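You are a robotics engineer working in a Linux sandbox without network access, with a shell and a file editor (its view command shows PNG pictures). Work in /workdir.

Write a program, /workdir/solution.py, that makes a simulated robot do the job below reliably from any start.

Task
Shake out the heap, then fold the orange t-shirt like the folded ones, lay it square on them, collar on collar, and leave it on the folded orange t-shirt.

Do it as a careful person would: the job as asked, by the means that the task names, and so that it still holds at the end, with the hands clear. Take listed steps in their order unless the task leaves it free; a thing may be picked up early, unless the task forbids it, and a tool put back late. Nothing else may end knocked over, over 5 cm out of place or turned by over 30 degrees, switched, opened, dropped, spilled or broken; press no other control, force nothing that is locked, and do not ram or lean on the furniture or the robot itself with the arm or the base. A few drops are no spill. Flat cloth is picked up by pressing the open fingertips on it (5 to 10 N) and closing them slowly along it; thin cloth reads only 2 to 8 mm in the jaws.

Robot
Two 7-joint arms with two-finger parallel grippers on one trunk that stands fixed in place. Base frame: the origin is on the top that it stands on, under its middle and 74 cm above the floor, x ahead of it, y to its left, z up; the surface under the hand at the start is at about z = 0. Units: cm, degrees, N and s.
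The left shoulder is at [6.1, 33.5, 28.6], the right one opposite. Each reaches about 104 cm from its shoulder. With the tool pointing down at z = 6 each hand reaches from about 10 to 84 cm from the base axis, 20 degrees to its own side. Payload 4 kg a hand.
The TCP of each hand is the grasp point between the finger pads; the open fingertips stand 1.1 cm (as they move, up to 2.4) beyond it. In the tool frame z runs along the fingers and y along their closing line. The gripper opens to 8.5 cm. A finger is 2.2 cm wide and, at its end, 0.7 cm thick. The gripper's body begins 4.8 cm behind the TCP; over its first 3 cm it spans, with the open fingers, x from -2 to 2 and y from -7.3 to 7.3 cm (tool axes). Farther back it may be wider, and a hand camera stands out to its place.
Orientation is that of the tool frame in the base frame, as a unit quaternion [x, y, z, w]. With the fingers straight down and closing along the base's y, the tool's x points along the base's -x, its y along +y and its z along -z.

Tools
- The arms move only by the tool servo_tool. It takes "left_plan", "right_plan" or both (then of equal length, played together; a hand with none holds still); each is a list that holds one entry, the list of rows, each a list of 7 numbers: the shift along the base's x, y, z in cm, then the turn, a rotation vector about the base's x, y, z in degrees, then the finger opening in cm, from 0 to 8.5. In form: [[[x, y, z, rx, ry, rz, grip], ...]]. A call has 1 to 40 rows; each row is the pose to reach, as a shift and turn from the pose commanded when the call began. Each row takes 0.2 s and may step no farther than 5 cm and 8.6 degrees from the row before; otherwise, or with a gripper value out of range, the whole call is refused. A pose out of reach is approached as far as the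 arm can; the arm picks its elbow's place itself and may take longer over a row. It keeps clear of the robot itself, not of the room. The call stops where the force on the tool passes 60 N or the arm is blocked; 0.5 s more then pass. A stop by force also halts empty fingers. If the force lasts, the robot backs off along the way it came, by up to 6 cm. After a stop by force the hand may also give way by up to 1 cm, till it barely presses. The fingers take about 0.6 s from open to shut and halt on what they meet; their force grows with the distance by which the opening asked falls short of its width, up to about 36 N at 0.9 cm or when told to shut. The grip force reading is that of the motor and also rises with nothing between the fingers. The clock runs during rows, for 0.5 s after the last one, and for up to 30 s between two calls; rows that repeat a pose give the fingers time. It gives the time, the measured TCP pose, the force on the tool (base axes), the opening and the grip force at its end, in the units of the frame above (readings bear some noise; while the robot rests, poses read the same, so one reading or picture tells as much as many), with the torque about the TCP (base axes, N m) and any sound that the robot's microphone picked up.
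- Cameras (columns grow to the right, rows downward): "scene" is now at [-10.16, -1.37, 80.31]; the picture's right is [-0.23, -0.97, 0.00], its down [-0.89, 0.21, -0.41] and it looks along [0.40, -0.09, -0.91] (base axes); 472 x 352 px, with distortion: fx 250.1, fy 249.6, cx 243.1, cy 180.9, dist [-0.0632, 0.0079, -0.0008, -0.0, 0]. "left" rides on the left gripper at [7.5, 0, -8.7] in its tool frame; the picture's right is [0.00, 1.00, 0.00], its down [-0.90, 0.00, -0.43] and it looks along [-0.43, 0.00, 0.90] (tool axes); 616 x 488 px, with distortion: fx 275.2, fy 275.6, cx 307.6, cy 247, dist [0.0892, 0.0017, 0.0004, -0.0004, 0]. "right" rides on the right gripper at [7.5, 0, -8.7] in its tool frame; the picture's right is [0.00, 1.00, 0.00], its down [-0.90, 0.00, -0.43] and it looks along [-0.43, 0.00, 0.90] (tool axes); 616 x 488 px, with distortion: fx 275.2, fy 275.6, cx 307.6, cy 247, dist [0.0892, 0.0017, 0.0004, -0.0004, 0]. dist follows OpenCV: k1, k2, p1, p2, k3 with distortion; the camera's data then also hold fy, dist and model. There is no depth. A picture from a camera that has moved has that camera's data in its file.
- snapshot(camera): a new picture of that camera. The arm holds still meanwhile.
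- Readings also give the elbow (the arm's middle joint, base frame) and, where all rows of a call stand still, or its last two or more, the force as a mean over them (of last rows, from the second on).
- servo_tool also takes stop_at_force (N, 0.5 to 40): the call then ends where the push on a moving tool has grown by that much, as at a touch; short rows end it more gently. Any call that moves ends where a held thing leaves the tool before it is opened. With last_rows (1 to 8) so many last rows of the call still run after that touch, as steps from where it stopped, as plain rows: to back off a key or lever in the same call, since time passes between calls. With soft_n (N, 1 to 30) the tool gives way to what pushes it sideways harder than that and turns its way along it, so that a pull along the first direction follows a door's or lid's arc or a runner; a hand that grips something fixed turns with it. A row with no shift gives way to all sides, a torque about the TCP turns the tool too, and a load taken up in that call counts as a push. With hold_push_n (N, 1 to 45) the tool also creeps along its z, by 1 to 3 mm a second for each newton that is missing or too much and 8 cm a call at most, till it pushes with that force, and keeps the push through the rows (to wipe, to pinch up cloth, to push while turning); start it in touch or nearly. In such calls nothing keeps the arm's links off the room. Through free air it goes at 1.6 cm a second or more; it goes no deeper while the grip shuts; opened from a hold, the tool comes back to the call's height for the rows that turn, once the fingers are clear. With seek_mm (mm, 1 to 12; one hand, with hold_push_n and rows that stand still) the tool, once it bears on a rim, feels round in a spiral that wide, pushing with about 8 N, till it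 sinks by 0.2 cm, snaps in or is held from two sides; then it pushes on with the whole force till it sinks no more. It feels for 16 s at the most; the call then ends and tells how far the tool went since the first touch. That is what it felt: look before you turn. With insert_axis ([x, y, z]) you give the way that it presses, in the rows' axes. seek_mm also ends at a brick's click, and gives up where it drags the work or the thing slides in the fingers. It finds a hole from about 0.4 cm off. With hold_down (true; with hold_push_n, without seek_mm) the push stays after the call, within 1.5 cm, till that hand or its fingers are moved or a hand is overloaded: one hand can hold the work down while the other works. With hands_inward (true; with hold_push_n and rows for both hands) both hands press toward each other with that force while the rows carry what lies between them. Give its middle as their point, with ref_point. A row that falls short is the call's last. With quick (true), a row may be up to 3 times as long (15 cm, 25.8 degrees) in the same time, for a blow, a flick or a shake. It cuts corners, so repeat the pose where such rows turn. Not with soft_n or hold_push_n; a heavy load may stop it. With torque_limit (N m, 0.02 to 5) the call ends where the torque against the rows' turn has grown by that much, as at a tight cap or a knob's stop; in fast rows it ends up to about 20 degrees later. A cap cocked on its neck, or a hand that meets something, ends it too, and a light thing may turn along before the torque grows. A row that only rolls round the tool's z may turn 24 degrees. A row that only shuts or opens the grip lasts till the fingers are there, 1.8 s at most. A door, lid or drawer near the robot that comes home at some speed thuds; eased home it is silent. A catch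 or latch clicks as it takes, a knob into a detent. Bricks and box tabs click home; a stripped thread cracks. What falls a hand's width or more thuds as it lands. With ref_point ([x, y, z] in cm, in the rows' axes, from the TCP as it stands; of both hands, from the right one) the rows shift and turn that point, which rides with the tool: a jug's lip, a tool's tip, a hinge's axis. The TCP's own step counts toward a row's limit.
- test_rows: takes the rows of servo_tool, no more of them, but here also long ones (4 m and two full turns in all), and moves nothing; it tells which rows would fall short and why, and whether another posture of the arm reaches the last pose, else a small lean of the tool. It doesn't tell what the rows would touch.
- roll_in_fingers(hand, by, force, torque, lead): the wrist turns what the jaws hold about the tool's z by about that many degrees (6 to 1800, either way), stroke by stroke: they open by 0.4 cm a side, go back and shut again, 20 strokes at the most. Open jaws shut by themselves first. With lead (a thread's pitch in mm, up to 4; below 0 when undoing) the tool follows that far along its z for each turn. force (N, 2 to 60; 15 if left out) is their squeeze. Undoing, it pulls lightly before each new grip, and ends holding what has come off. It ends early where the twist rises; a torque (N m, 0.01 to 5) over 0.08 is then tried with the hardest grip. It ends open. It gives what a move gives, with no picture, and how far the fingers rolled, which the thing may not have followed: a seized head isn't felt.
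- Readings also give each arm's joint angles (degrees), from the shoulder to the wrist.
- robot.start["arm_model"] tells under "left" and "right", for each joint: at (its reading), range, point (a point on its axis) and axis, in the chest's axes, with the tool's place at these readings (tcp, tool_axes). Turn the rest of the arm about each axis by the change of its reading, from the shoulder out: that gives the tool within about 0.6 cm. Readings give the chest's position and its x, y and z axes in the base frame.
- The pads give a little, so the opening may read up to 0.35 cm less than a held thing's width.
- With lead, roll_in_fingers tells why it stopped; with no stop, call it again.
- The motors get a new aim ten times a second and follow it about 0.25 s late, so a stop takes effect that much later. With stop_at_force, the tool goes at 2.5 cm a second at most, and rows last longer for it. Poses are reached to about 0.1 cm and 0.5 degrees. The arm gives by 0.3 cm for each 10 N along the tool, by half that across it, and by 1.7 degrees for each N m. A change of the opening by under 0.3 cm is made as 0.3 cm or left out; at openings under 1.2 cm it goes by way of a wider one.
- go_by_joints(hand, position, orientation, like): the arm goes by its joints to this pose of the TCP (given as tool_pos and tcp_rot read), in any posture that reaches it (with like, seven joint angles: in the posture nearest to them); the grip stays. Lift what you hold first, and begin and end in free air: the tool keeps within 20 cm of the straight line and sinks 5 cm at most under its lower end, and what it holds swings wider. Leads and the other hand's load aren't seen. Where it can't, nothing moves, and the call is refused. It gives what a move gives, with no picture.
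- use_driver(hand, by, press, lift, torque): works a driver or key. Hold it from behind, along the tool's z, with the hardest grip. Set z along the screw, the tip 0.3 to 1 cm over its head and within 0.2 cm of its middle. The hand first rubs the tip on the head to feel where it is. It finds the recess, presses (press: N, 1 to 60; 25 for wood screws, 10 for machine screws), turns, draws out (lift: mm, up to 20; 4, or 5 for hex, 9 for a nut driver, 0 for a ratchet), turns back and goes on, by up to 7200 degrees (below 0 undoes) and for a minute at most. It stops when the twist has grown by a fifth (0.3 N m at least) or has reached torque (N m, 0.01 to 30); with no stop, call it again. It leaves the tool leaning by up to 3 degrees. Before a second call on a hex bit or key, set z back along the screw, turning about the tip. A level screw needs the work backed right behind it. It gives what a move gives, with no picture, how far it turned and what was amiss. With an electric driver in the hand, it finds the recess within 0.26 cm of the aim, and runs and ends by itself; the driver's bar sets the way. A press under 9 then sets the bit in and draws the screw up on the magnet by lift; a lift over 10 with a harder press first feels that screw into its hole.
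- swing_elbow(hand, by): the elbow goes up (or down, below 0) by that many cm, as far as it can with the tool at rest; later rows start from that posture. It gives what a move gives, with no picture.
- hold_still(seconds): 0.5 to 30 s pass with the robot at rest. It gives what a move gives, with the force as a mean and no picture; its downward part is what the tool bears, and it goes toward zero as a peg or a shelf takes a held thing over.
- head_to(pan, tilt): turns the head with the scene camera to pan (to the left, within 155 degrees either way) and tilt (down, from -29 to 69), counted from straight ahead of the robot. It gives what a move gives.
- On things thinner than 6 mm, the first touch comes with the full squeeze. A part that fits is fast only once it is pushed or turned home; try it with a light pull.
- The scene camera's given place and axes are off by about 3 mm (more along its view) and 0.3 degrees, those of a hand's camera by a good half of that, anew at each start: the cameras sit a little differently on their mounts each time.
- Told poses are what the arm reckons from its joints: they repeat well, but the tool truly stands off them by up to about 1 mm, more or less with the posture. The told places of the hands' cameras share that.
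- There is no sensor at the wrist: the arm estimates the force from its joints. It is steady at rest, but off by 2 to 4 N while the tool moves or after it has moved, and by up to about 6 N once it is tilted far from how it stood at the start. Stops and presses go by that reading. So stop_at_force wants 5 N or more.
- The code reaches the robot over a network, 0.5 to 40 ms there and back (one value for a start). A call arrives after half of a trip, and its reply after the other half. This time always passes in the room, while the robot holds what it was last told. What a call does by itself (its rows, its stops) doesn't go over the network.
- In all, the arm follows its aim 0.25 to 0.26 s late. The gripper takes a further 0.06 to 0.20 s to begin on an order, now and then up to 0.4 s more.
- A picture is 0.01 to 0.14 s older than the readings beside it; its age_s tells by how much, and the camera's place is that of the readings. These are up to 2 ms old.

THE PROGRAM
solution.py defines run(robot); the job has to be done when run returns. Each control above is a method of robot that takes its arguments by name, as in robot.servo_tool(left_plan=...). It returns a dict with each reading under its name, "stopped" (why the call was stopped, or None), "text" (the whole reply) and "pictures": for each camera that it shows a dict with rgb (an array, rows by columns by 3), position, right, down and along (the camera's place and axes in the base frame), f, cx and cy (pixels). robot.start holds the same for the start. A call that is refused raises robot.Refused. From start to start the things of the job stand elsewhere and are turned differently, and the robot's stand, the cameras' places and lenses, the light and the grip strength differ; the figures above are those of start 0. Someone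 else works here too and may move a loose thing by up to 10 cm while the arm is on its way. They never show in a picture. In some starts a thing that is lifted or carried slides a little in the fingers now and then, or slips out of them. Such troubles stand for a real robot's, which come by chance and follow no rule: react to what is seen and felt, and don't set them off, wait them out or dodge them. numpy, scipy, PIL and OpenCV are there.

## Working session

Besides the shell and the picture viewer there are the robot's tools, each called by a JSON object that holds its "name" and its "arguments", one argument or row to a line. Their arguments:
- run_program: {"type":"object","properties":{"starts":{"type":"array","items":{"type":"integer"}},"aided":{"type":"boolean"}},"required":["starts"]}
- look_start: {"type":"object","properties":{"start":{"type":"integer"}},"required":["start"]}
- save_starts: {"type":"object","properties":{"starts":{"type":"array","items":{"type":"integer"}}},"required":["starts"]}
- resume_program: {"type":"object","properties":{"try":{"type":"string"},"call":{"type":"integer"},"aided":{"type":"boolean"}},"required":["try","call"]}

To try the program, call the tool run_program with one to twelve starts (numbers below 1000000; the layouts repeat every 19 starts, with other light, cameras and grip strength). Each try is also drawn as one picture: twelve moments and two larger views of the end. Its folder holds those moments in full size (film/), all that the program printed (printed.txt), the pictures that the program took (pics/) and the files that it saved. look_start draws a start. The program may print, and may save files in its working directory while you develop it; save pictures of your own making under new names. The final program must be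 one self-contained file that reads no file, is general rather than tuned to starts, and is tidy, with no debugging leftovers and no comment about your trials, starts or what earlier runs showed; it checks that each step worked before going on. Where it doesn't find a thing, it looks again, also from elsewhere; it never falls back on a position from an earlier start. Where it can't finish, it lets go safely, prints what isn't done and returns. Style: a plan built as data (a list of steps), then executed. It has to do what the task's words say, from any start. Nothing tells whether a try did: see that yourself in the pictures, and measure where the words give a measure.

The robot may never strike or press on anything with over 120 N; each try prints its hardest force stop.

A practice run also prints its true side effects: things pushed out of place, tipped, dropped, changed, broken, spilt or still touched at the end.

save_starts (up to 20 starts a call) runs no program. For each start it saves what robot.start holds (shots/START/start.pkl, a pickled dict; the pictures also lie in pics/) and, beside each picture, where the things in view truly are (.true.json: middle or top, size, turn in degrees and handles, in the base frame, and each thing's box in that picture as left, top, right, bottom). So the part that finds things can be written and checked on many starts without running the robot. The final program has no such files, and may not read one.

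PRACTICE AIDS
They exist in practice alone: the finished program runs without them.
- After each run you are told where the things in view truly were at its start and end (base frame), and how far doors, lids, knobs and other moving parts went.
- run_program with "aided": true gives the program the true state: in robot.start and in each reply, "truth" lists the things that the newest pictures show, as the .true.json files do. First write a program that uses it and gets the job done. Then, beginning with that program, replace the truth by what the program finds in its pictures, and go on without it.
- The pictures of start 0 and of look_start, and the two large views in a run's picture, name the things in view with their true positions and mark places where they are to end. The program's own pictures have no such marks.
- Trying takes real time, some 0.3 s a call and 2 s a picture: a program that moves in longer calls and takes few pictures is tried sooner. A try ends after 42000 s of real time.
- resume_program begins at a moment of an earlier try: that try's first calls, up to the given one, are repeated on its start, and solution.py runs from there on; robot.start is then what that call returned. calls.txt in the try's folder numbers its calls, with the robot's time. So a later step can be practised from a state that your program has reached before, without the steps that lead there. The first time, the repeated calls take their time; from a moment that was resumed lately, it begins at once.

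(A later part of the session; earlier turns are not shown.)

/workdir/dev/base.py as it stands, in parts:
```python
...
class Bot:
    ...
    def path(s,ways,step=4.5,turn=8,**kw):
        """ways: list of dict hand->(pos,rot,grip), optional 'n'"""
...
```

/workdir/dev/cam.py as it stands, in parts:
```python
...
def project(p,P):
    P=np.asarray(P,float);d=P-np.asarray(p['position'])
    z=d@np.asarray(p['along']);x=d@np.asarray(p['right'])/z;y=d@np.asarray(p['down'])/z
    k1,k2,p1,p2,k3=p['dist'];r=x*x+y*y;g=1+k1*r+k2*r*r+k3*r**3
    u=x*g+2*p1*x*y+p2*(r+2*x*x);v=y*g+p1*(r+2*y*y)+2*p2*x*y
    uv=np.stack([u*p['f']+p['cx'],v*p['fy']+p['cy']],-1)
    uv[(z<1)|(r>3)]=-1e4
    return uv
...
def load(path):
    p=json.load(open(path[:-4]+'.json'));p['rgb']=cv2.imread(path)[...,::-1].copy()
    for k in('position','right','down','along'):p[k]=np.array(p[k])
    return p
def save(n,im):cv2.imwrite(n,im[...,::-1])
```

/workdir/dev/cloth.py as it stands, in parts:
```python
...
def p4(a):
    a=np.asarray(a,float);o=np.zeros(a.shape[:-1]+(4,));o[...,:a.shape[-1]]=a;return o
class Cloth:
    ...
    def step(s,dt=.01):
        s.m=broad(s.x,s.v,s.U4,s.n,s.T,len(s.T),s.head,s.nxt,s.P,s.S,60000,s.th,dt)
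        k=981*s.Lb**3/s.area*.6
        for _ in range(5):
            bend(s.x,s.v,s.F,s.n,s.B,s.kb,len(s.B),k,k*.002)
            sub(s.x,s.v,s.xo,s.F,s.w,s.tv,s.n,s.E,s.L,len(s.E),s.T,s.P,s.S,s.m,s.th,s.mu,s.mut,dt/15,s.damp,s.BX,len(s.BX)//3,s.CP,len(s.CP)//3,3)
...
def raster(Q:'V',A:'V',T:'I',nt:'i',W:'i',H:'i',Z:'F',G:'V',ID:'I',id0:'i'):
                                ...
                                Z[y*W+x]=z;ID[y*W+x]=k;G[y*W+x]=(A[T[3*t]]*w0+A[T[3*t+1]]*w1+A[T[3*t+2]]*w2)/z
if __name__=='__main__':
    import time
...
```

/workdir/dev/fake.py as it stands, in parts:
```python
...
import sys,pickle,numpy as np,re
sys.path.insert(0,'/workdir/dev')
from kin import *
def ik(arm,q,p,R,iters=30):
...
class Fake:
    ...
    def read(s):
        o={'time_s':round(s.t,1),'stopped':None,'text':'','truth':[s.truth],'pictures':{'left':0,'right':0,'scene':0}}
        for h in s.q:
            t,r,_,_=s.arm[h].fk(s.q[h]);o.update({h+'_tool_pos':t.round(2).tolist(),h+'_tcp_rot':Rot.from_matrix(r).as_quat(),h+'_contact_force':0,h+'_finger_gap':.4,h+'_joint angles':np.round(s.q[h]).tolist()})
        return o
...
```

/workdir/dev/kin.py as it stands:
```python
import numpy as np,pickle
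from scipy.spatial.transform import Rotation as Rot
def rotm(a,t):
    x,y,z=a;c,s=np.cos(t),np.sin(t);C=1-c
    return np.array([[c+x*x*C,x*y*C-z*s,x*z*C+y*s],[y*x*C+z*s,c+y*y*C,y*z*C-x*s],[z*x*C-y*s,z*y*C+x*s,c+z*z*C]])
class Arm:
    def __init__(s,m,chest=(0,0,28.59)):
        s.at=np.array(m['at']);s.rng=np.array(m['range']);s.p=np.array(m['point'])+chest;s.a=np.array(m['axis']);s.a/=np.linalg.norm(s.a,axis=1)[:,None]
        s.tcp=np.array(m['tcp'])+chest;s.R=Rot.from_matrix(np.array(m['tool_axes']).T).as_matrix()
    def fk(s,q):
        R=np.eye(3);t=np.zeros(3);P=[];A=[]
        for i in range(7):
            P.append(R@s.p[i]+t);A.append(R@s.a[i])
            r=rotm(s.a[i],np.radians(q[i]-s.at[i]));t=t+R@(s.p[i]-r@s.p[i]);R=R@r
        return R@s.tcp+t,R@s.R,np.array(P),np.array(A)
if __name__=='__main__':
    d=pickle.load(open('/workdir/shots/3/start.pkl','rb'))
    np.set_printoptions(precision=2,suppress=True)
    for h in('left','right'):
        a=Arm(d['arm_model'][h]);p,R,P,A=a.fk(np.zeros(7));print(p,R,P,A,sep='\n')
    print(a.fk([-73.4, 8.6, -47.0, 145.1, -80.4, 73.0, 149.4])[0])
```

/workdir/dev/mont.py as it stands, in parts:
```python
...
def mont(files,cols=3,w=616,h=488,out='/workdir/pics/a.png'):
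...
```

View /workdir/pics/a.png

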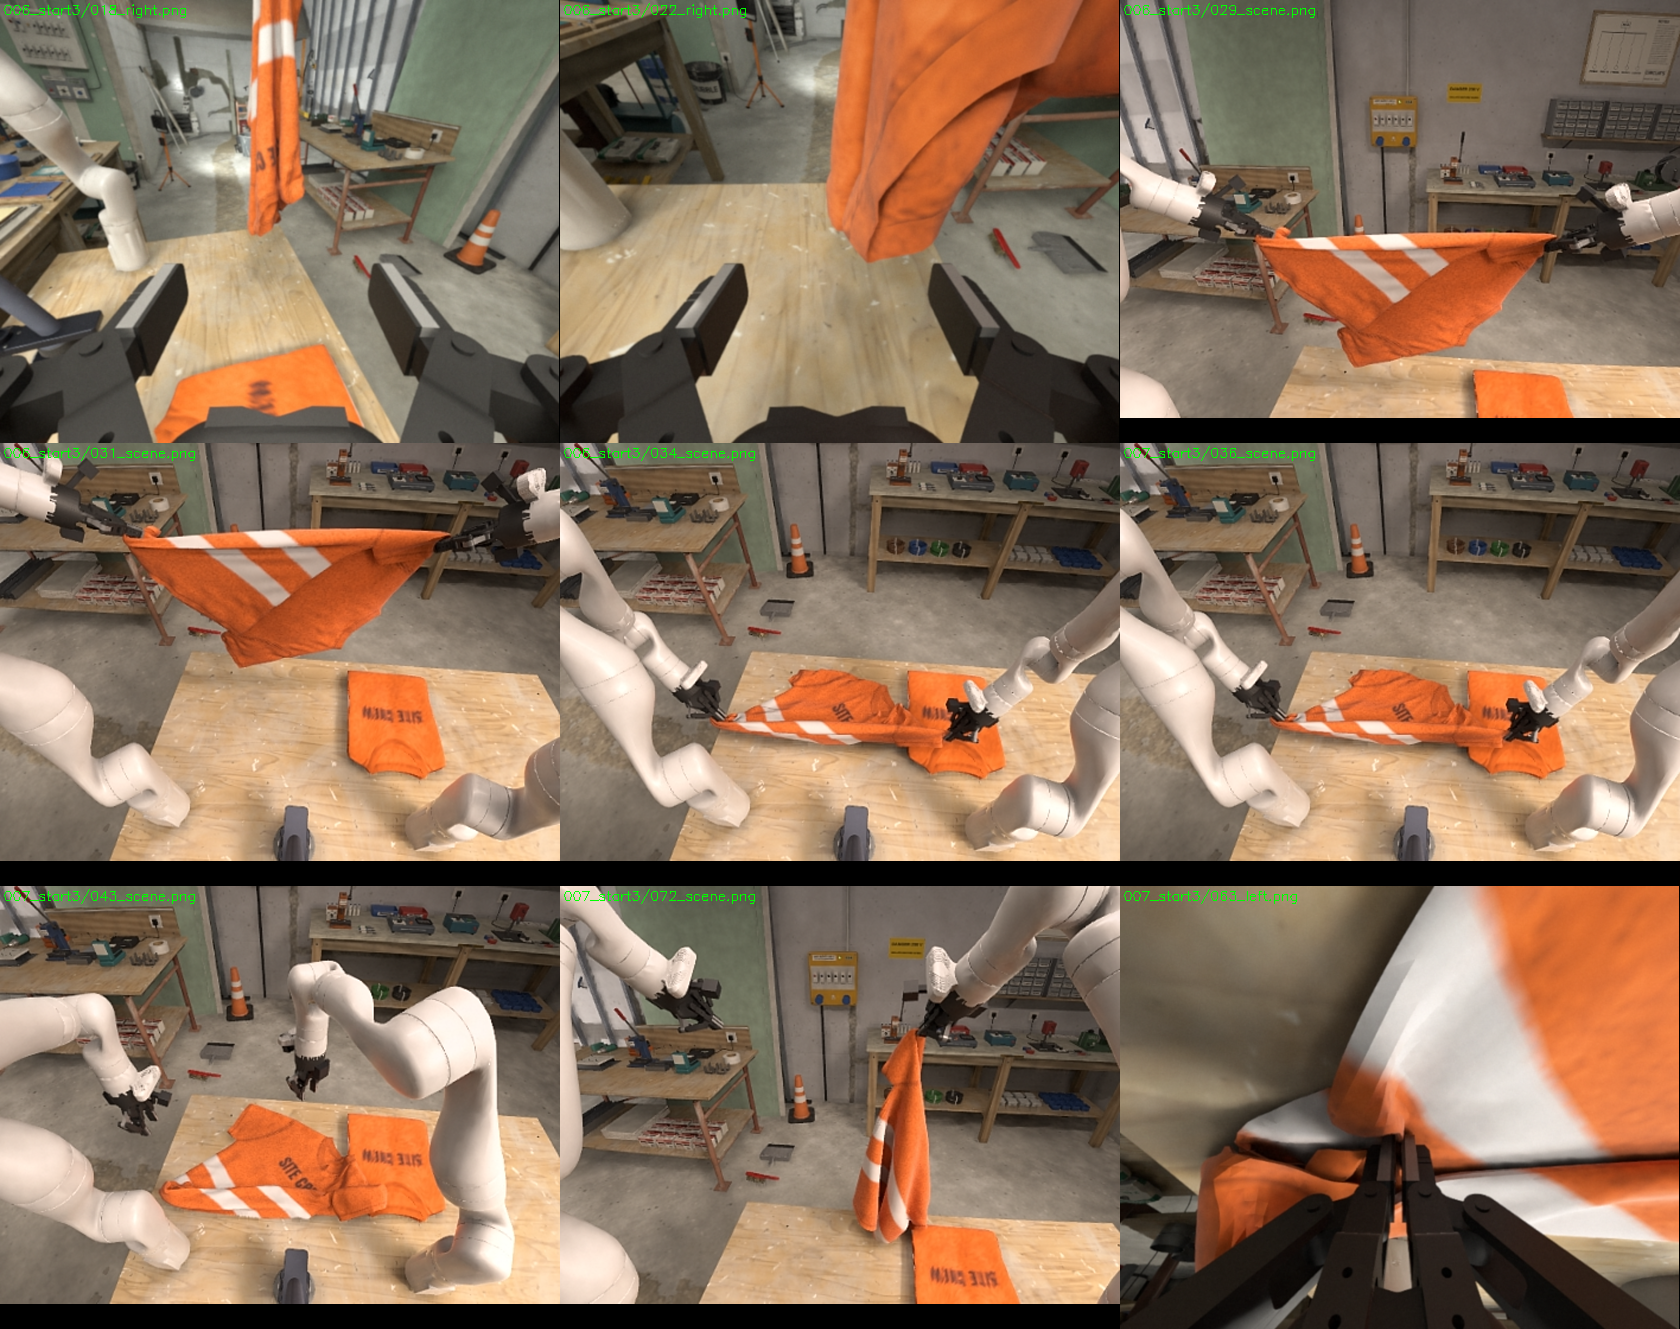

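```bash
cd /workdir; python3 - <<'E'
import pickle,json,numpy as np
d=pickle.load(open('shots/8/start.pkl','rb'))
for k,v in d.items():
    if k in('pictures',):print(k,{c:{a:(b.shape if hasattr(b,'shape') and b.ndim>1 else b) for a,b in p.items()} for c,p in v.items()})
    elif k!='text':print(k,str(v)[:900])
print(open('shots/8/pics/000_scene.true.json').read()[:2500])
for f in ['runs/004_start8/pics/000_scene.json','runs/004_start8/pics/015_scene.json']:print(open(f).read())
E
cat runs/004_start8/printed.txt | cut -c1-250; tail -30 runs/004_start8/solution.py
```

```text
stopped None
time_s 0.0
left_tool_pos [40.66, 21.56, 35.61]
left_tcp_rot [0.0, 1.0, 0.0, 0.0]
left_contact_force [0.0, 0.0, 0.0]
left_moment [0.0, 0.0, 0.0]
left_finger_gap 8.52
left_gripper_force 0.0
left_joint angles [4.2, 7.9, -16.3, 89.2, 2.2, 83.1, 159.4]
left_elbow [11.72, 33.21, 70.3]
right_tool_pos [42.77, -16.99, 36.98]
right_tcp_rot [0.0, 1.0, 0.0, 0.0]
right_contact_force [0.0, 0.0, 0.0]
right_moment [0.0, 0.0, 0.0]
right_finger_gap 8.52
right_gripper_force 0.0
right_joint angles [-9.3, 16.8, -45.2, 80.2, 11.8, 87.8, 144.9]
right_elbow [17.49, -35.6, 69.01]
chest position [0.0, 0.01, 28.59]
chest axes [[1.0, 0.0, 0.0], [0.0, 1.0, 0.0], [0.0, 0.0, 1.0]]
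head pan, tilt [0.6, 57.7]
pictures {'scene': {'position': array([-9.080e+00,  7.000e-02,  8.121e+01]), 'right': array([ 0.0106, -0.9999,  0.    ]), 'down': array([-0.8449, -0.009 , -0.5349]), 'along': array([ 0.5349,  0.0057, -0.8449]), 'f': 244.1, 'cx': 243.1, 'cy': 180.9, 'fy': 243.6, 'dist': array([-0.0632,  0.0079, -0.0008, -0.    ,  0.    ]), 'model': 'radial', 'age_s': 0.099, 'rgb': (352, 472, 3)}, 'right': {'position': array([ 35.22, -17.1 ,  45.65]), 'right': array([-6.e-04,  1.e+00,  9.e-04]), 'down': array([9.027e-01, 1.000e-04, 4.302e-01]), 'along': array([ 0.4302,  0.0011, -0.9027]), 'f': 275.2, 'cx': 307.6, 'cy': 247.0, 'fy': 275.6, 'dist': array([ 0.0892,  0.0017,  0.0004, -0.0004,  0.    ]), 'model': 'radial', 'age_s': 0.1, 'rgb': (488, 616, 3)}, 'left': {'position': array([33.11, 21.56, 44.34]), 'right': array([-2.e-04,  1.e+00,  2.e-04]), 'down': array([9.026e-01, 1.000e-04, 4.307e-01]), 'along': array([ 4.307e-01,  3.000e-04, -9.026e-01]), 'f': 275.2, 'cx': 307.6, 'cy': 247.0, 'fy': 275.6, 'dist': array([ 0.0892,  0.0017,  0.0004, -0.0004,  0.    ]), 'model': 'radial', 'age_s': 0.09, 'rgb': (488, 616, 3)}}
arm_model {'left': {'at': [4.18, 7.94, -16.27, 89.21, 2.22, 83.14, 159.44], 'range': [[-175.0, 175.0], [-126.0, 126.0], [-175.0, 175.0], [2.0, 145.0], [-175.0, 175.0], [-117.0, 117.0], [-175.0, 175.0]], 'point': [[6.0, 33.0, -12.83], [6.04, 33.54, 0.0], [8.99, 33.96, 20.84], [11.66, 33.15, 41.7], [30.82, 25.28, 39.24], [40.66, 21.57, 37.98], [40.66, 21.55, 21.24]], 'axis': [[0.0, 0.0, -1.0], [0.073, 0.9973, 0.0], [0.1378, -0.0101, 0.9904], [0.3468, 0.9371, -0.0387], [0.9296, -0.3489, -0.1191], [0.3514, 0.9362, -0.0003], [0.0003, -0.0004, -1.0]], 'slides': [False, False, False, False, False, False, False], 'tcp': [40.66, 21.54, 7.03], 'tool_axes': [[-1.0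, 0.0002, -0.0003], [0.0002, 1.0, -0.0004], [0.0003, -0.0004, -1.0]]}, 'right': {'at': [-9.26, 16.8, -45.18, 80.22, 11.82, 87.82, 144.89], 'range': [[-175.0, 175.0], [-126.0, 126.0], [-175.0, 175.0], [2.0, 145.0], [-175.0, 175.0], [-117.0, 117.0], [
{"time_s": 0.0, "things": [{"name": "pile", "top": [44.3, -27.9, 3.5], "size": [28.0, 36.0], "yaw": 98.0}, {"name": "orange work t-shirt", "centre": [37.2, 28.5, 4.4], "corners": [[42.4, 38.7, 0.3], [21.5, 31.8, 0.7], [29.1, 18.1, 0.2], [45.9, 23.8, 6.2]], "top_z": 14.5, "own_corners": [[34.5, 37.5, 0.4], [39.3, 27.8, 0.2], [23.0, 33.7, 1.2], [41.7, 36.4, 0.1]], "lies_open": 0.12, "neck": [36.4, 17.0, 0.4], "box": [140, 156, 201, 230]}, {"name": "folded orange t-shirt", "centre": [44.6, -27.9, 2.9], "size": [28.6, 37.2, 2.0], "yaw": 100.0, "tilt": 0, "foot_top_z": [2.0, 3.9], "box": [271, 136, 363, 219]}, {"name": "folded orange t-shirt", "centre": [44.4, -29.2, 0.9], "size": [28.6, 37.2, 2.0], "yaw": 97.0, "tilt": 0, "foot_top_z": [-0.4, 2.2], "box": [282, 184, 360, 218]}]}
{"position": [-9.08, 0.07, 81.21], "right": [0.0106, -0.9999, 0.0], "down": [-0.8449, -0.009, -0.5349], "along": [0.5349, 0.0057, -0.8449], "f": 244.1, "cx": 243.1, "cy": 180.9, "fy": 243.6, "dist": [-0.0632, 0.0079, -0.0008, -0.0, 0], "model": "radial", "age_s": 0.099}
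{"position": [-6.83, 0.8, 85.93], "right": [0.0868, -0.9962, 0.0], "down": [-0.4223, -0.0368, -0.9057], "along": [0.9023, 0.0786, -0.4239], "f": 244.1, "cx": 243.1, "cy": 180.9, "fy": 243.6, "dist": [-0.0632, 0.0079, -0.0008, -0.0, 0], "model": "radial", "age_s": 0.123}
wall 1798679032.9855387
neck2 [36.4 17.   0.4] 176.02061754732176
[38s sim 8.3] joints stop=None 
   left [40.66, 21.56, 35.61] F[0.1, -0.1, 0.0] gap 8.52 q[4.2, 7.9, -16.3, 89.2, 2.2, 83.1, 159.4] 
   right [45.01, -30.0, 35.01] F[-3.4, -1.0, 0.1] gap 8.52 q[1.3, 11.0, -3.7, 86.2, 0.9, 82.8, -5.0]
   truth [[34.5, 37.5, 0.4], [39.3, 27.8, 0.2], [23.0, 33.7, 1.2], [41.7, 36.4, 0.1]] neck [36.4, 17.0, 0.4] open 0.12
[83s sim 18.2] joints stop=None 
   left [36.42, 17.02, 22.0] F[1.5, -2.5, 0.3] gap 8.52 q[23.7, 11.1, -4.5, 111.5, 1.0, 57.6, -24.5] 
   right [45.01, -30.0, 35.0] F[-3.3, -1.0, 0.1] gap 8.52 q[1.4, 11.1, -3.7, 86.2, 0.9, 82.8, -5.0]
   truth [[34.5, 37.5, 0.4], [39.3, 27.8, 0.2], [23.0, 33.7, 1.2], [41.7, 36.4, 0.1]] neck [36.4, 17.0, 0.4] open 0.12
   truth [[34.5, 37.5, 0.4], [39.3, 27.8, 0.2], [23.0, 33.7, 1.2], [41.7, 36.4, 0.1]] neck [36.4, 17.0, 0.4] open 0.12
[154s sim 19.8] path stop=None 
   left [36.48, 17.98, 3.66] F[-1.3, -3.0, 6.4] gap 6.08 q[23.5, 33.0, -3.6, 126.0, 5.8, 21.5, -27.7] 
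   right [45.0, -30.0, 35.01] F[-3.3, -0.9, 0.1] gap 8.52 q[1.4, 11.0, -3.7, 86.2, 0.9, 82.8, -5.0]
   truth [[34.6, 37.5, 0.4], [39.3, 27.8, 0.2], [23.0, 33.7, 1.2], [41.7, 36.5, 0.1]] neck [36.2, 16.9, 0.4] open 0.12
   truth [[34.6, 37.5, 0.4], [39.3, 27.8, 0.2], [23.0, 33.7, 1.2], [41.7, 36.5, 0.1]] neck [36.2, 16.9, 0.4] open 0.12
[265s sim 21.1] path stop=stopped in row 1 (left hand): the force on the tool changed by as much as was asked; the commanded pose now lies on the row's line, as far along as the tool got 
   left [36.52, 17.97, 3.1] F[-1.4, -0.2, 4.8] gap 6.16 q[24.5, 33.8, -2.7, 126.4, 6.0, 20.0, -28.3] 
   right [45.0, -30.0, 35.0] F[-3.3, -1.0, 0.1] gap 8.52 q[1.4, 11.1, -3.7, 86.2, 0.9, 82.8, -5.0]
   truth [[34.6, 37.5, 0.4], [39.3, 27.8, 0.2], [23.0, 33.7, 1.2], [41.7, 36.5, 0.1]] neck [36.2, 16.8, 0.3] open 0.12
[354s sim 22.4] path stop=None 
   left [36.42, 17.98, 3.99] F[-1.5, -0.4, 0.4] gap 0.2 q[23.6, 32.4, -3.5, 126.1, 5.6, 21.8, -27.7] 
   right [45.0, -30.0, 35.0] F[-3.4, -1.1, 0.2] gap 8.52 q[1.4, 11.0, -3.7, 86.2, 0.9, 82.8, -5.0]
   truth [[34.6, 37.5, 0.4], [39.4, 27.8, 0.2], [23.0, 33.6, 1.2], [41.8, 36.5, 0.1]] neck [35.9, 16.4, 0.4] open 0.12
   truth [[34.6, 37.5, 0.4], [39.4, 27.8, 0.2], [23.0, 33.6, 1.2], [41.8, 36.5, 0.1]] neck [35.9, 16.4, 0.4] open 0.12
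[673s sim 28.0] path stop=None 
   left [50.08, 15.02, 84.92] F[0.2, -1.3, -6.3] gap 0.16 q[19.8, -14.1, -6.6, 74.1, 18.0, 31.5, -17.2] 
   right [35.06, -40.04, 49.98] F[0.9, 1.1, 1.2] gap 8.52 q[-78.4, 21.8, -23.6, 98.5, -56.7, 117.2, 127.3]
   truth [[64.3, 13.5, 20.3], [52.3, 15.6, 20.9], [57.9, 17.1, 53.0], [44.7, 11.8, 48.1]] neck [50.6, 17.4, 80.3] open 0.08
   truth [[64.0, 13.7, 20.2], [52.4, 15.6, 20.8], [57.9, 17.2, 53.0], [44.8, 11.7, 48.1]] neck [50.6, 17.4, 80.4] open 0.08
[747s sim 29.4] head stop=None 
   left [50.0, 15.05, 84.93] F[0.1, -1.2, -5.7] gap 0.16 q[19.8, -14.2, -6.6, 74.2, 18.0, 31.6, -17.2] 
   right [35.09, -39.99, 49.97] F[0.7, 1.0, 1.1] gap 8.52 q[-78.2, 21.7, -23.5, 98.5, -56.8, 117.2, 127.3]
   truth [[63.3, 13.0, 20.2], [52.5, 16.2, 20.9], [58.1, 16.8, 53.1], [44.0, 12.9, 48.3]] neck [50.7, 17.7, 80.5] open 0.08
   truth [[63.3, 13.1, 20.2], [52.6, 16.2, 20.9], [58.1, 16.8, 53.1], [44.1, 12.9, 48.3]] neck [50.6, 17.7, 80.5] open 0.08
   truth [[63.3, 13.2, 20.2], [52.6, 16.4, 20.9], [58.2, 16.9, 53.1], [44.1, 12.9, 48.3]] neck [50.6, 17.7, 80.5] open 0.08
wall 1798679788.7051528
        kw={} if like is None else {'like':list(map(float,like))}
        s.last=s.r.go_by_joints(hand=h,position=list(map(float,p)),orientation=list(map(float,r.as_quat())),**kw);s.log('joints')
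    def truth(s,name='orange work t-shirt'):
        return [t for t in s.last['truth'] if t['name']==name][0]
    def head(s,pan,tilt):
        s.last=s.r.head_to(pan=pan,tilt=tilt);s.log('head')
def run(robot):
    b=Bot(robot)
    print('wall',time.time())
    T=b.truth();py=b.truth('pile')['top'][1]
    mode={-40.0:'neck',-28.1:'hem',-39.4:'sleeve',-27.9:'neck2'}[py]
    c=np.array(T['centre'])
    p=np.array({'neck':T['neck'],'neck2':T['neck'],'hem':T['own_corners'][0],'sleeve':T['own_corners'][2]}[mode])
    d=unit((p-c)[:2]);a=np.degrees(np.arctan2(d[1],d[0]))
    yaw=(a if mode=='neck2' else a+90)%180+90
    print(mode,p,yaw)
    b.joints('right',[45,-30,35],down(180),[0,20,0,90,0,70,0])
    b.joints('left',[p[0],p[1],22],down(yaw),[0,20,0,90,0,70,0])
    b.snap('left')
    p[:2]-=d*1.0
    b.move(left=([p[0],p[1],3.5],None,6))
    b.snap('left')
    b.move(left=([p[0],p[1],0],None,6),stop_at_force=6)
    b.move(left=(b.pos('left')+[0,0,1.0],None,0))
    b.snap('left')
    b.path([{'left':([p[0]+5,p[1],35],down(180))},{'left':([50,15,85],frame([1,-.3,0],[0,-1,0])),'right':([35,-40,50],frame([.3,1,-.1],[1,0,0]))}])
    b.snap('right')
    b.head(5,25)
    b.snap('scene');b.snap('right')
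    print('wall',time.time())
```

```bash
cd /workdir; cat > dev/sim.py <<'E'
"""local stand-in for the robot and the cloth"""
import sys,os,pickle,json,time,numpy as np,cv2
sys.path.insert(0,'/workdir/dev')
from scipy.spatial.transform import Rotation as Rot,Slerp
from kin import Arm
from fake import ik
from cloth import *
import cam
HANDS=('left','right')
def tipz(g):return float(np.interp(g,[0,2,4,6,8.5],[2.4,2.33,2.14,1.8,1.1]))
def un(v):return v/np.linalg.norm(v)
def texture():
    s=8;T=np.zeros((2,72*s,80*s,3),np.uint8);T[:]=(238,112,38)
    r=lambda v:int((22-v)*s)
    for k in(0,1):
        for a,b in((-17,-22),(-28,-33.5)):T[k,r(a):r(b)]=(205,205,205)
    t=np.zeros((30,190),np.uint8);cv2.putText(t,'SITE CREW',(2,26),0,1.1,255,4);t=cv2.resize(t,(int(20.5*s),4*s))
    T[1,r(2):r(2)+4*s,int(29.75*s):int(29.75*s)+t.shape[1]][t>127]=(75,50,45)
    for d in(7.5,9.5):cv2.ellipse(T[1],(40*s,r(19)),(int(d*s),int((d+1)*s)),0,0,180,(200,88,28),2)
    return T
TEX=texture()
def tube(a,b,r,n=10,k=6):
    d=un(b-a);e=un(np.cross(d,[.3,.5,.81]));f=np.cross(d,e);t=np.arange(n)*2*np.pi/n;ring=np.outer(np.cos(t),e)+np.outer(np.sin(t),f)
    L=[(a-d*r,0.01),(a-d*r*.7,.7*r)]+[(a+(b-a)*i/k,r) for i in range(k+1)]+[(b+d*r*.7,.7*r),(b+d*r,.01)]
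    V=np.vstack([c+ring*q for c,q in L]);T=[]
    for i in range(len(L)-1):
        for j in range(n):p,q=i*n+j,i*n+(j+1)%n;T+=[(p,q,p+n),(q,q+n,p+n)]
    return V,np.array(T,np.int64)
def normals(V,T):
    N=np.zeros_like(V);n=np.cross(V[T[:,1]]-V[T[:,0]],V[T[:,2]]-V[T[:,0]])
    for k in range(3):np.add.at(N,T[:,k],n)
    return N/(np.linalg.norm(N,axis=1)[:,None]+1e-9)
class Refused(Exception):pass
class Sim:
    Refused=Refused
    def __init__(s,start=0,seed=0,out=None,heap=True,**kw):
        s.rs=np.random.RandomState(seed);s.out=out;s.no=start%19
        d=pickle.load(open(f'/workdir/shots/{s.no}/start.pkl','rb'));s.d0=d
        tr=json.load(open(f'/workdir/shots/{s.no}/pics/000_scene.true.json'))['things']
        for c in HANDS:tr+=json.load(open(f'/workdir/shots/{s.no}/pics/000_{c}.true.json'))['things']
        f=[t for t in tr if t['name'].startswith('folded') and t['centre'][2]>2][0]
        s.pile=np.array(f['centre'][:2]+[0.]);s.pyaw=np.radians(f['yaw']-90)
        hp=[t for t in tr if 'work' in t['name']];s.heap0=np.array(hp[0]['centre']) if hp else s.pile+[0,63,0]
        s.arm={h:Arm(d['arm_model'][h]) for h in HANDS};s.q={h:np.array(d['arm_model'][h]['at']) for h in HANDS}
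        s.P={};s.R={}
        for h in HANDS:s.P[h],s.R[h]=s.arm[h].fk(s.q[h])[:2]
        s.g={h:8.5 for h in HANDS};s.gc=dict(s.g);s.held={h:None for h in HANDS};s.pan,s.tilt=d['head pan, tilt'];s.t=0;s.active=0;s.film=[];s.tf=0;s.npic=0;s.calls=0;s.notes=[];s.layers=9
        s.c=Cloth(**kw)
        a=np.arctan2(*(s.heap0-s.pile)[1::-1])-np.pi/2;s.tax=np.array([np.cos(a),np.sin(a),0]);s.tay=np.array([-np.sin(a),np.cos(a),0])
        s.tc=s.pile+s.tax*(24-40)+s.tay*(np.linalg.norm((s.heap0-s.pile)[:2])+15-67.5)
        s.boxes();s.asleep=0
        if heap:s.make_heap()
        s.start=s.read();s.start['pictures']={c:s.picture(c) for c in('scene','left','right')};s.start['arm_model']=d['arm_model']
    def boxes(s):
        s.pax=np.array([np.cos(s.pyaw),np.sin(s.pyaw),0]);s.pay=np.array([-s.pax[1],s.pax[0],0])
        s.c.BX=p4([s.tc+[0,0,-3],[40,67.5,3],s.tax,s.pile+s.pax*1.2+[0,0,1],[16.2,13.2,2.2],s.pax])
    def make_heap(s):
        c=s.c;k=s.rs.randint(4);fn=f'/tmp/heap{k}.npy'
        if not os.path.exists(fn):
            rs=np.random.RandomState(k);i=c.near(*[(0,-12),(3,-16),(-4,-8),(8,-20)][k]);c.x[:,:3]=np.c_[c.U-c.U[i],60+rs.rand(c.n)*.1];c.w[i]=0;BX=c.BX;c.BX=p4([[0,0,-3],[99,99,3],[1,0,0]]);dm=c.damp;c.damp=4
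            for _ in range(200):c.step()
            c.tv[i,2]=-40
            for _ in range(120):c.step()
            c.w[i]=1
            for _ in range(80):c.step()
            c.BX=BX;c.damp=dm;np.save(fn,c.x)
        x=np.load(fn);x[:,:2]-=x[:,:2].mean(0);x[:,:3]=Rot.from_euler('z',s.rs.uniform(0,6.28)).apply(x[:,:3]);x[:,:2]+=s.heap0[:2];c.x[:]=x;c.v[:]=0;s.asleep=99
    # ---- physics
    def caps(s,h):
        p,R,g=s.P[h],s.R[h],s.g[h];L=lambda x,y,z:p+R@[x,y,z];t=tipz(g)
        o=[(L(x,k*(g/2+.45),t-.5),L(x,k*(g/2+.7),-4),.5) for k in(1,-1) for x in(-.6,.6)]
        o+=[(L(0,k*(g/2+1),-4),L(0,k*3,-9),1.6) for k in(1,-1)]
        return o+[(L(0,0,-9),L(0,0,-27),4.2),(L(7.5,-3,-10),L(7.5,3,-10),1.5)]
    def links(s,h):
        P=s.arm[h].fk(s.q[h])[2];b=P[0].copy();b[2]=2
        return[(b,P[1],4.6),(P[1],P[3],4.6),(P[3],P[5],4.0)]
    def floor_at(s,p):
        d=p-s.pile-s.pax*1.2
        if abs(d@s.pax)<16.8 and abs(d@s.pay)<13.8:return 3.7
        return 0.
    def grip(s,h,dt):
        c=s.c;g0=s.g[h];H=s.held[h];R=s.R[h];p=s.P[h]
        lo=0 if H is None else .25
        g=g0+np.clip(max(s.gc[h],lo)-g0,-14*dt,14*dt);s.g[h]=g
        if g>g0+1e-9 and H is not None and g>1.0:c.w[H['i']]=1;s.held[h]=H=None
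        if g<g0-1e-9 and H is None and s.gc[h]<2.6 and g0>.5:
            q=(c.x[:,:3]-p)@R;t=tipz(g0);tip=p+R[:,2]*t;low=tip[2]-abs(R[2,1])*g0/2;press=low<s.floor_at(tip)+1.0
            m=(abs(q[:,0])<1.35)&(abs(q[:,1])<g0/2+.4)&(q[:,2]>-3)&(q[:,2]<(t+1.8 if press else t))&(c.w>0)
            if m.any():
                H=s.held[h]={'i':np.where(m)[0],'q':q[m],'g':g0,'press':press and q[m][:,2].min()>t-2.5};c.w[m]=0
                s.notes.append(f"{s.t:.1f} {h} grips {m.sum()} at "+str(sorted({tuple((np.round(u/4)*4).astype(int).tolist()) for u in c.U[m]})))
        if H is not None:
            q=H['q'].copy();k=max(g,.9)/H['g'] if H['g']>.9 else 1
            if H['press']:q[:,2]+=tipz(g)-tipz(H['g'])-np.maximum(0,H['g']/2-abs(q[:,1]))*np.sqrt(max(0,1-k*k))*.9
            q[:,1]*=k;c.tv[H['i'],:3]=(q@R.T+p-c.x[H['i'],:3])/dt
    def tick(s,dt=.01):
        c=s.c;s.t+=dt
        for h in HANDS:s.grip(h,dt)
        near=any(s.held[h] is not None or np.abs(c.x[:,:3]-s.P[h]).max(1).min()<7 for h in HANDS)
        s.asleep=0 if near or (s.asleep<30 and np.abs(c.v).max()>12) else s.asleep+1
        if s.asleep<30:
            CP=[]
            for h in HANDS:
                k=s.caps(h)
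                if s.held[h] is not None or s.P[h][2]<s.floor_at(s.P[h])+3.5:k=k[4:]
                CP+=[(a,b,(r+.35,0,0)) for a,b,r in k+s.lk[h]]
            CP+=[((-1,0,0),(-14,0,80),(3,0,0))]
            c.CP=p4(np.array(CP).reshape(-1,3));c.step(dt);s.active+=dt
        if s.out and s.t>=s.tf and s.asleep<30:s.tf=s.t+s.every;s.film.append(s.view())
    every=1.0
    def play(s,traj,grips,dur):
        """traj[h]: joints at row ends"""
        s.lk={h:s.links(h) for h in HANDS};T=np.r_[0,np.cumsum(dur)];F={};t=np.arange(0,T[-1]+.5,.01);stop=None
        for h in traj:
            k=[s.arm[h].fk(q)[:2] for q in traj[h]];ts=np.clip(t[:,None]-np.linspace(.15,.35,5),0,T[-1])
            P=np.array([a for a,_ in k]);Q=Rot.from_matrix([b for _,b in k]);tt=ts.mean(1)
            F[h]=(np.stack([np.interp(ts,T,P[:,j]).mean(1) for j in range(3)],1),Slerp(T,Q)(tt).as_matrix(),np.stack([np.interp(tt,T,np.array(traj[h])[:,j]) for j in range(7)],1))
        for i,ti in enumerate(t):
            for h in traj:
                s.P[h],s.R[h],s.q[h]=F[h][0][i].copy(),F[h][1][i],F[h][2][i]
                tip=s.P[h]+s.R[h][:,2]*tipz(s.g[h]);pen=s.floor_at(tip)-tip[2]+abs(s.R[h][2,1])*s.g[h]/2
                if pen>1.2 and not any('deep' in n for n in s.notes[-2:]):s.notes.append(f'{s.t:.1f} {h} too deep {pen:.1f}')
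                if grips and ti>.12:s.gc[h]=grips[h][min(len(dur)-1,np.searchsorted(T,ti-.12)-1)]
            if i%10==0:s.lk={h:s.links(h) for h in HANDS};s.clash()
            s.tick()
            if all(s.held[h] is not None for h in HANDS) and i%5==0:
                a,b=(s.held[h]['i'] for h in HANDS);c=s.c
                e=(np.linalg.norm(c.x[a,None,:3]-c.x[None,b,:3],axis=2)-np.linalg.norm(c.U[a,None]-c.U[None,b],axis=2)).max()
                if e>3.5:h=HANDS[s.rs.randint(2)];s.drop(h);stop=f'stopped in row 1 ({h} hand): the held thing left the tool';s.notes.append(f'{s.t:.1f} torn out of {h}')
            if s.slip and s.t>s.slip[0]:
                hs=[h for h in HANDS if s.held[h] is not None and s.P[h][2]>12]
                if hs:s.slip.pop(0);s.drop(hs[0]);stop=f'stopped in row 1 ({hs[0]} hand): the held thing left the tool';s.notes.append(f'{s.t:.1f} slipped')
            if stop:
                for _ in range(50):s.tick()
                break
        return stop
    slip=None
    def drop(s,h):s.c.w[s.held[h]['i']]=1;s.held[h]=None
    def clash(s):
        A={h:s.lk[h]+s.caps(h)[4:] for h in HANDS};pts=lambda k:(np.vstack([np.linspace(a,b,9) for a,b,r in k]),np.repeat([r for a,b,r in k],9))
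        (a,ra),(b,rb)=pts(A['left']),pts(A['right']);d=(np.linalg.norm(a[:,None]-b[None],axis=2)-ra[:,None]-rb[None]).min()
        if d<1 and not any('clash' in n for n in s.notes[-2:]):s.notes.append(f'{s.t:.1f} arms clash {d:.1f}')
        for h in HANDS:
            a,r=pts(A[h][1:]);z=(a[:,2]-r).min()
            if z<0 and not any('table' in n for n in s.notes[-2:]):s.notes.append(f'{s.t:.1f} {h} hits table {z:.1f}')
    # ---- interface
    def read(s,stop=None,text=''):
        o={'time_s':round(s.t,1),'stopped':stop,'text':text,'head pan, tilt':[s.pan,s.tilt],'pictures':{},'chest position':[0,0,28.59],'chest axes':np.eye(3).tolist()}
        for h in HANDS:
            tip=s.P[h]+s.R[h][:,2]*tipz(s.g[h]);pen=s.floor_at(tip)+.3-tip[2]
            o.update({h+'_tool_pos':s.P[h].round(2).tolist(),h+'_tcp_rot':Rot.from_matrix(s.R[h]).as_quat().round(4).tolist(),h+'_contact_force':[0,0,round(max(0,pen)*20,1)],h+'_finger_gap':round(float(s.g[h]),2),h+'_joint angles':s.q[h].round(1).tolist(),h+'_elbow':s.arm[h].fk(s.q[h])[2][3].round(1).tolist()})
        c=s.c;at=lambda *u:c.x[c.near(*u),:3].round(1).tolist()
        o['truth']=[{'name':'orange work t-shirt','own_corners':[at(24,-47),at(-24,-47),at(-36.9,2.9),at(36.9,2.9)],'neck':at(0,16),'lies_open':0},{'name':'folded orange t-shirt','centre':[*s.pile[:2],2.9],'yaw':90+np.degrees(s.pyaw)}]
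        return o
    def rows(s,kw,check=True):
        traj={};grips={};short={}
        for h in HANDS:
            if kw.get(h+'_plan') is None:continue
            rows=np.array(kw[h+'_plan'][0],float);k=3 if kw.get('quick') else 1
            if check:
                r=np.vstack([np.zeros(7),rows]);Q=Rot.from_rotvec(r[:,3:6],degrees=True)
                if len(rows)>40 or np.linalg.norm(np.diff(r[:,:3],axis=0),axis=1).max()>5*k+1e-6 or np.degrees((Q[1:]*Q[:-1].inv()).magnitude()).max()>8.6*k+1e-6 or rows[:,6].min()<0 or rows[:,6].max()>8.5:raise Refused('bad rows')
            q=s.q[h];traj[h]=[q];grips[h]=rows[:,6]
            for i,row in enumerate(rows):
                p=s.P[h]+row[:3];R=Rot.from_rotvec(row[3:6],degrees=True).as_matrix()@s.R[h];q,t,r=ik(s.arm[h],q,p,R);traj[h].append(q)
                e=np.linalg.norm(t-p)+Rot.from_matrix(R@r.T).magnitude()*10
                if e>.5:short.setdefault(h,[]).append((i+1,round(e,1),q.round().tolist()))
        return traj,grips,short
    def servo_tool(s,**kw):
        traj,grips,short=s.rows(kw);n=len(next(iter(grips.values())));s.calls+=1
        for h in short:s.notes.append(f'{s.t:.1f} {h} short {max(short[h],key=lambda r:r[1])}')
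        dur=np.max([np.abs(np.diff(traj[h],axis=0)).max(1)/70 for h in traj]+[np.full(n,.2)],axis=0)
        return s.read(s.play(traj,grips,dur))
    def test_rows(s,**kw):
        short=s.rows(kw,False)[2];o=s.read(text='every row is in reach' if not short else 'would fall short '+str(short))
        for h in short:o[h+' hand would fall short']=short[h]
        return o
    def go_by_joints(s,hand,position,orientation,like=None):
        q,t,r=ik(s.arm[hand],s.q[hand] if like is None else like,np.array(position),Rot.from_quat(orientation).as_matrix(),200)
        if np.linalg.norm(t-position)>.5:raise Refused('out of reach')
        s.play({hand:list(np.linspace(s.q[hand],q,11))},None,np.full(10,max(.1,np.abs(q-s.q[hand]).max()/200)));return s.read()
    def wait(s,t):
        s.lk={h:s.links(h) for h in HANDS}
        for _ in range(int(t*100)):s.tick()
    def hold_still(s,seconds):s.wait(seconds);return s.read()
    def head_to(s,pan,tilt):
        if not(-29<=tilt<=69):raise Refused('tilt')
        s.pan,s.tilt=pan,tilt;s.wait(1.3);return s.read()
    def snapshot(s,camera):
        o=s.read();p=o['pictures'][camera]=s.picture(camera);s.wait(.05)
        if s.out:
            s.npic+=1;n=f'{s.out}/{s.npic:03d}_{camera}';cam.save(n+'.png',p['rgb']);json.dump({k:np.asarray(v).tolist() for k,v in p.items() if k!='rgb'},open(n+'.json','w'))
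        return o
    # ---- pictures
    def picture(s,c):
        p={k:v for k,v in s.d0['pictures'][c].items()};H,W=p['rgb'].shape[:2]
        if c=='scene':
            a,t=np.radians([s.pan,s.tilt]);al=np.array([np.cos(a)*np.cos(t),np.sin(a)*np.cos(t),-np.sin(t)]);r=np.array([np.sin(a),-np.cos(a),0]);d=np.cross(al,r)
            p.update(position=np.array([-16,0,87.5])+9*al-2.5*d,right=r,down=d,along=al)
        else:R=s.R[c];p.update(position=s.P[c]+R@[7.5,0,-8.7],right=R[:,1].copy(),down=R@[-.9028,0,-.43],along=R@[-.43,0,.9028])
        q=dict(p);q['position']=p['position']+s.camoff.get(c,0)
        p['rgb']=s.render(q,W,H,c);return p
    camoff={}
    _rays={}
    def render(s,p,W,H,own=None,arms=True):
        key=(W,H,p['f'])
        if key not in s._rays:
            g=np.stack(np.meshgrid(np.arange(W),np.arange(H)),-1).reshape(-1,1,2).astype(float)
            s._rays[key]=cv2.undistortPoints(g,np.array([[p['f'],0,p['cx']],[0,p['fy'],p['cy']],[0,0,1]]),np.array(p['dist'],float))[:,0]
        xy=s._rays[key];D=xy[:,:1]*p['right']+xy[:,1:]*p['down']+p['along'];o=p['position'];t=np.where(D[:,2]<-1e-3,-o[2]/np.minimum(D[:,2],-1e-3),1e5)
        X=o+D*t[:,None]-s.tc;a,b=X@s.tax,X@s.tay;tab=(abs(a)<40)&(abs(b)<67.5)
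        im=np.where(tab[:,None],np.array([214,184,140.])*(1+.04*np.sin(a*1.7+np.sin(b*.1)*3))[:,None],[128,124,118.]);Z=np.where(tab,1/t,1e-5);G=np.zeros((W*H,4));ID=np.zeros(W*H,np.int64)
        Lt=un(np.array([-.5,.3,.8]))
        def draw(V,T,U,id0):
            Q=p4(cam.project(p,V));z=(V-o)@p['along'];Q[:,2]=np.where((z>1)&(Q[:,0]>-9e3),1/np.maximum(z,1),-1);A=p4(U);N=normals(V,T);A[:,2]=abs(N@Lt)*.6+abs(((V-o)*N).sum(1))/np.linalg.norm(V-o,axis=1)*.4
            raster(Q,A,T,len(T),W,H,Z,G,ID,id0)
        c=s.c;draw(c.x[:,:3],c.T,c.U,2)
        U=c.U.copy();U[:,0]=np.clip(U[:,0],-13.75,13.75);U[:,1]=np.maximum(U[:,1],-17.3);k=abs(c.U[:,0])>13.75;U[k,1]=np.minimum(U[k,1],15.4)
        for z,dy in((3.7,0),(2.8,0),(1.9,-.7),(.8,-.7)):draw(s.pile-np.outer(U[:,1]-.85,s.pax)+np.outer(U[:,0]+dy,s.pay)+[0,0,z],c.T,U,2)
        if arms:
            for h in HANDS:
                k=s.caps(h)
                for a,b,r in s.links(h)+[(s.P[h]-s.R[h][:,2]*18,s.P[h]-s.R[h][:,2]*31,4.3)]:V,T=tube(a,b,r);draw(V,T,V[:,:2],4)
                for a,b,r in k[:6]+[(k[6][0]-s.R[h][:,2]*2,k[6][0]-s.R[h][:,2]*8,3.6)]+([k[7]] if own!=h else []):V,T=tube(a,b,r);draw(V,T,V[:,:2],6)
        m=(ID==2)|(ID==3);im[m]=TEX[3-ID[m],np.clip((22-G[m,1])*8,0,575).astype(int),np.clip((G[m,0]+40)*8,0,639).astype(int)]
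        im[(ID==4)|(ID==5)]=(222,214,210);im[ID>5]=(40,38,38);m=ID>0;im[m]*=(.55+.5*G[m,2])[:,None]
        im=im.reshape(H,W,3);Zd=(1/Z).reshape(H,W).clip(0,200).astype(np.float32);im*=(1-.3*np.clip((Zd-cv2.GaussianBlur(np.minimum(Zd,cv2.erode(Zd,np.ones((7,7)))+4),(0,0),2))/1.5,0,1)*(Zd<200))[...,None]
        return np.clip(cv2.GaussianBlur(im,(0,0),.7)+s.rs.randn(H,W,3)*2,0,255).astype(np.uint8)
    def free(s,o,at,f,W,H,arms=True,up=(0,0,1)):
        o=np.array(o,float);al=un(at-o);r=un(np.cross(al,up))
        return s.render(dict(position=o,along=al,right=r,down=np.cross(al,r),f=f,fy=f,cx=W/2,cy=H/2,dist=[0]*5),W,H,arms=arms)
    eye=(150,70,90)
    def view(s):
        at=s.pile+[0,15,25];im=s.free(at+s.eye-[30,0,25],at,430,320,260);cv2.putText(im,f'{s.t:.1f}',(3,14),0,.5,(0,255,0),1);return im
    def topview(s,f=3000,arms=False):return s.free(s.pile+[0,0,400],s.pile+[0,0,0.],f,640,520,arms,s.pax)
    def score(s):
        d=s.c.x[:,:3]-s.pile;a,b=d@s.pax,d@s.pay;n=s.c.near(0,16)
        return f'along {a.min():.1f}..{a.max():.1f} (+-18.2) across {b.min():.1f}..{b.max():.1f} (+-13.8) top {d[:,2].max():.1f} neck {a[n]:.1f},{b[n]:.1f},{d[n,2]:.1f}'
    def sheet(s,name='/workdir/pics/a.png',cols=6,extra=(),n=24):
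        f=[s.film[i] for i in np.unique(np.linspace(0,len(s.film)-1,n).astype(int))] if s.film else []
        while len(f)%cols:f.append(f[0]*0)
        rows=[np.hstack(f[i:i+cols]) for i in range(0,len(f),cols)]
        if len(extra):e=np.hstack(extra);rows.append(np.pad(e,((0,0),(0,max(0,320*cols-e.shape[1])),(0,0)))[:,:320*cols])
        cam.save(name,np.vstack(rows))
    def hang(s,pts):
        """put the shirt into both hands: pts[h]=(u,v)"""
        c=s.c;a,b=(np.array(pts[h],float) for h in HANDS);d=un(b-a);n=np.array([-d[1],d[0]]);n*=np.sign(((c.U-a)@n).mean());e=un(s.P['right']-s.P['left'])
        k=np.linalg.norm(s.P['right']-s.P['left'])/np.linalg.norm(b-a)
        c.x[:,:3]=s.P['left']+np.outer((c.U-a)@d*k,e)+np.outer((c.U-a)@n,[0,0,-1])+s.rs.randn(c.n,3)*.05;c.v[:]=0
        for h in HANDS:
            m=np.where(np.linalg.norm(c.U-pts[h],axis=1)<1.6)[0];c.w[m]=0;s.held[h]={'i':m,'q':(c.x[m,:3]-s.P[h])@s.R[h],'g':.5,'press':False};s.g[h]=.25;s.gc[h]=0
        s.asleep=0
    def place(s,h,p,R,like=(0,20,0,90,0,70,0)):
        s.q[h],s.P[h],s.R[h]=ik(s.arm[h],like,np.array(p,float),R.as_matrix(),300)
if __name__=='__main__':
    t=time.time();s=Sim(8);print(time.time()-t)
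    import mont
    mont.mont([s.start['pictures'][c]['rgb'][...,::-1] for c in('scene','left','right')]+[s.d0['pictures'][c]['rgb'][...,::-1] for c in('scene','left','right')],3)
E
python3 dev/sim.py
```

```text
5.865854501724243
```

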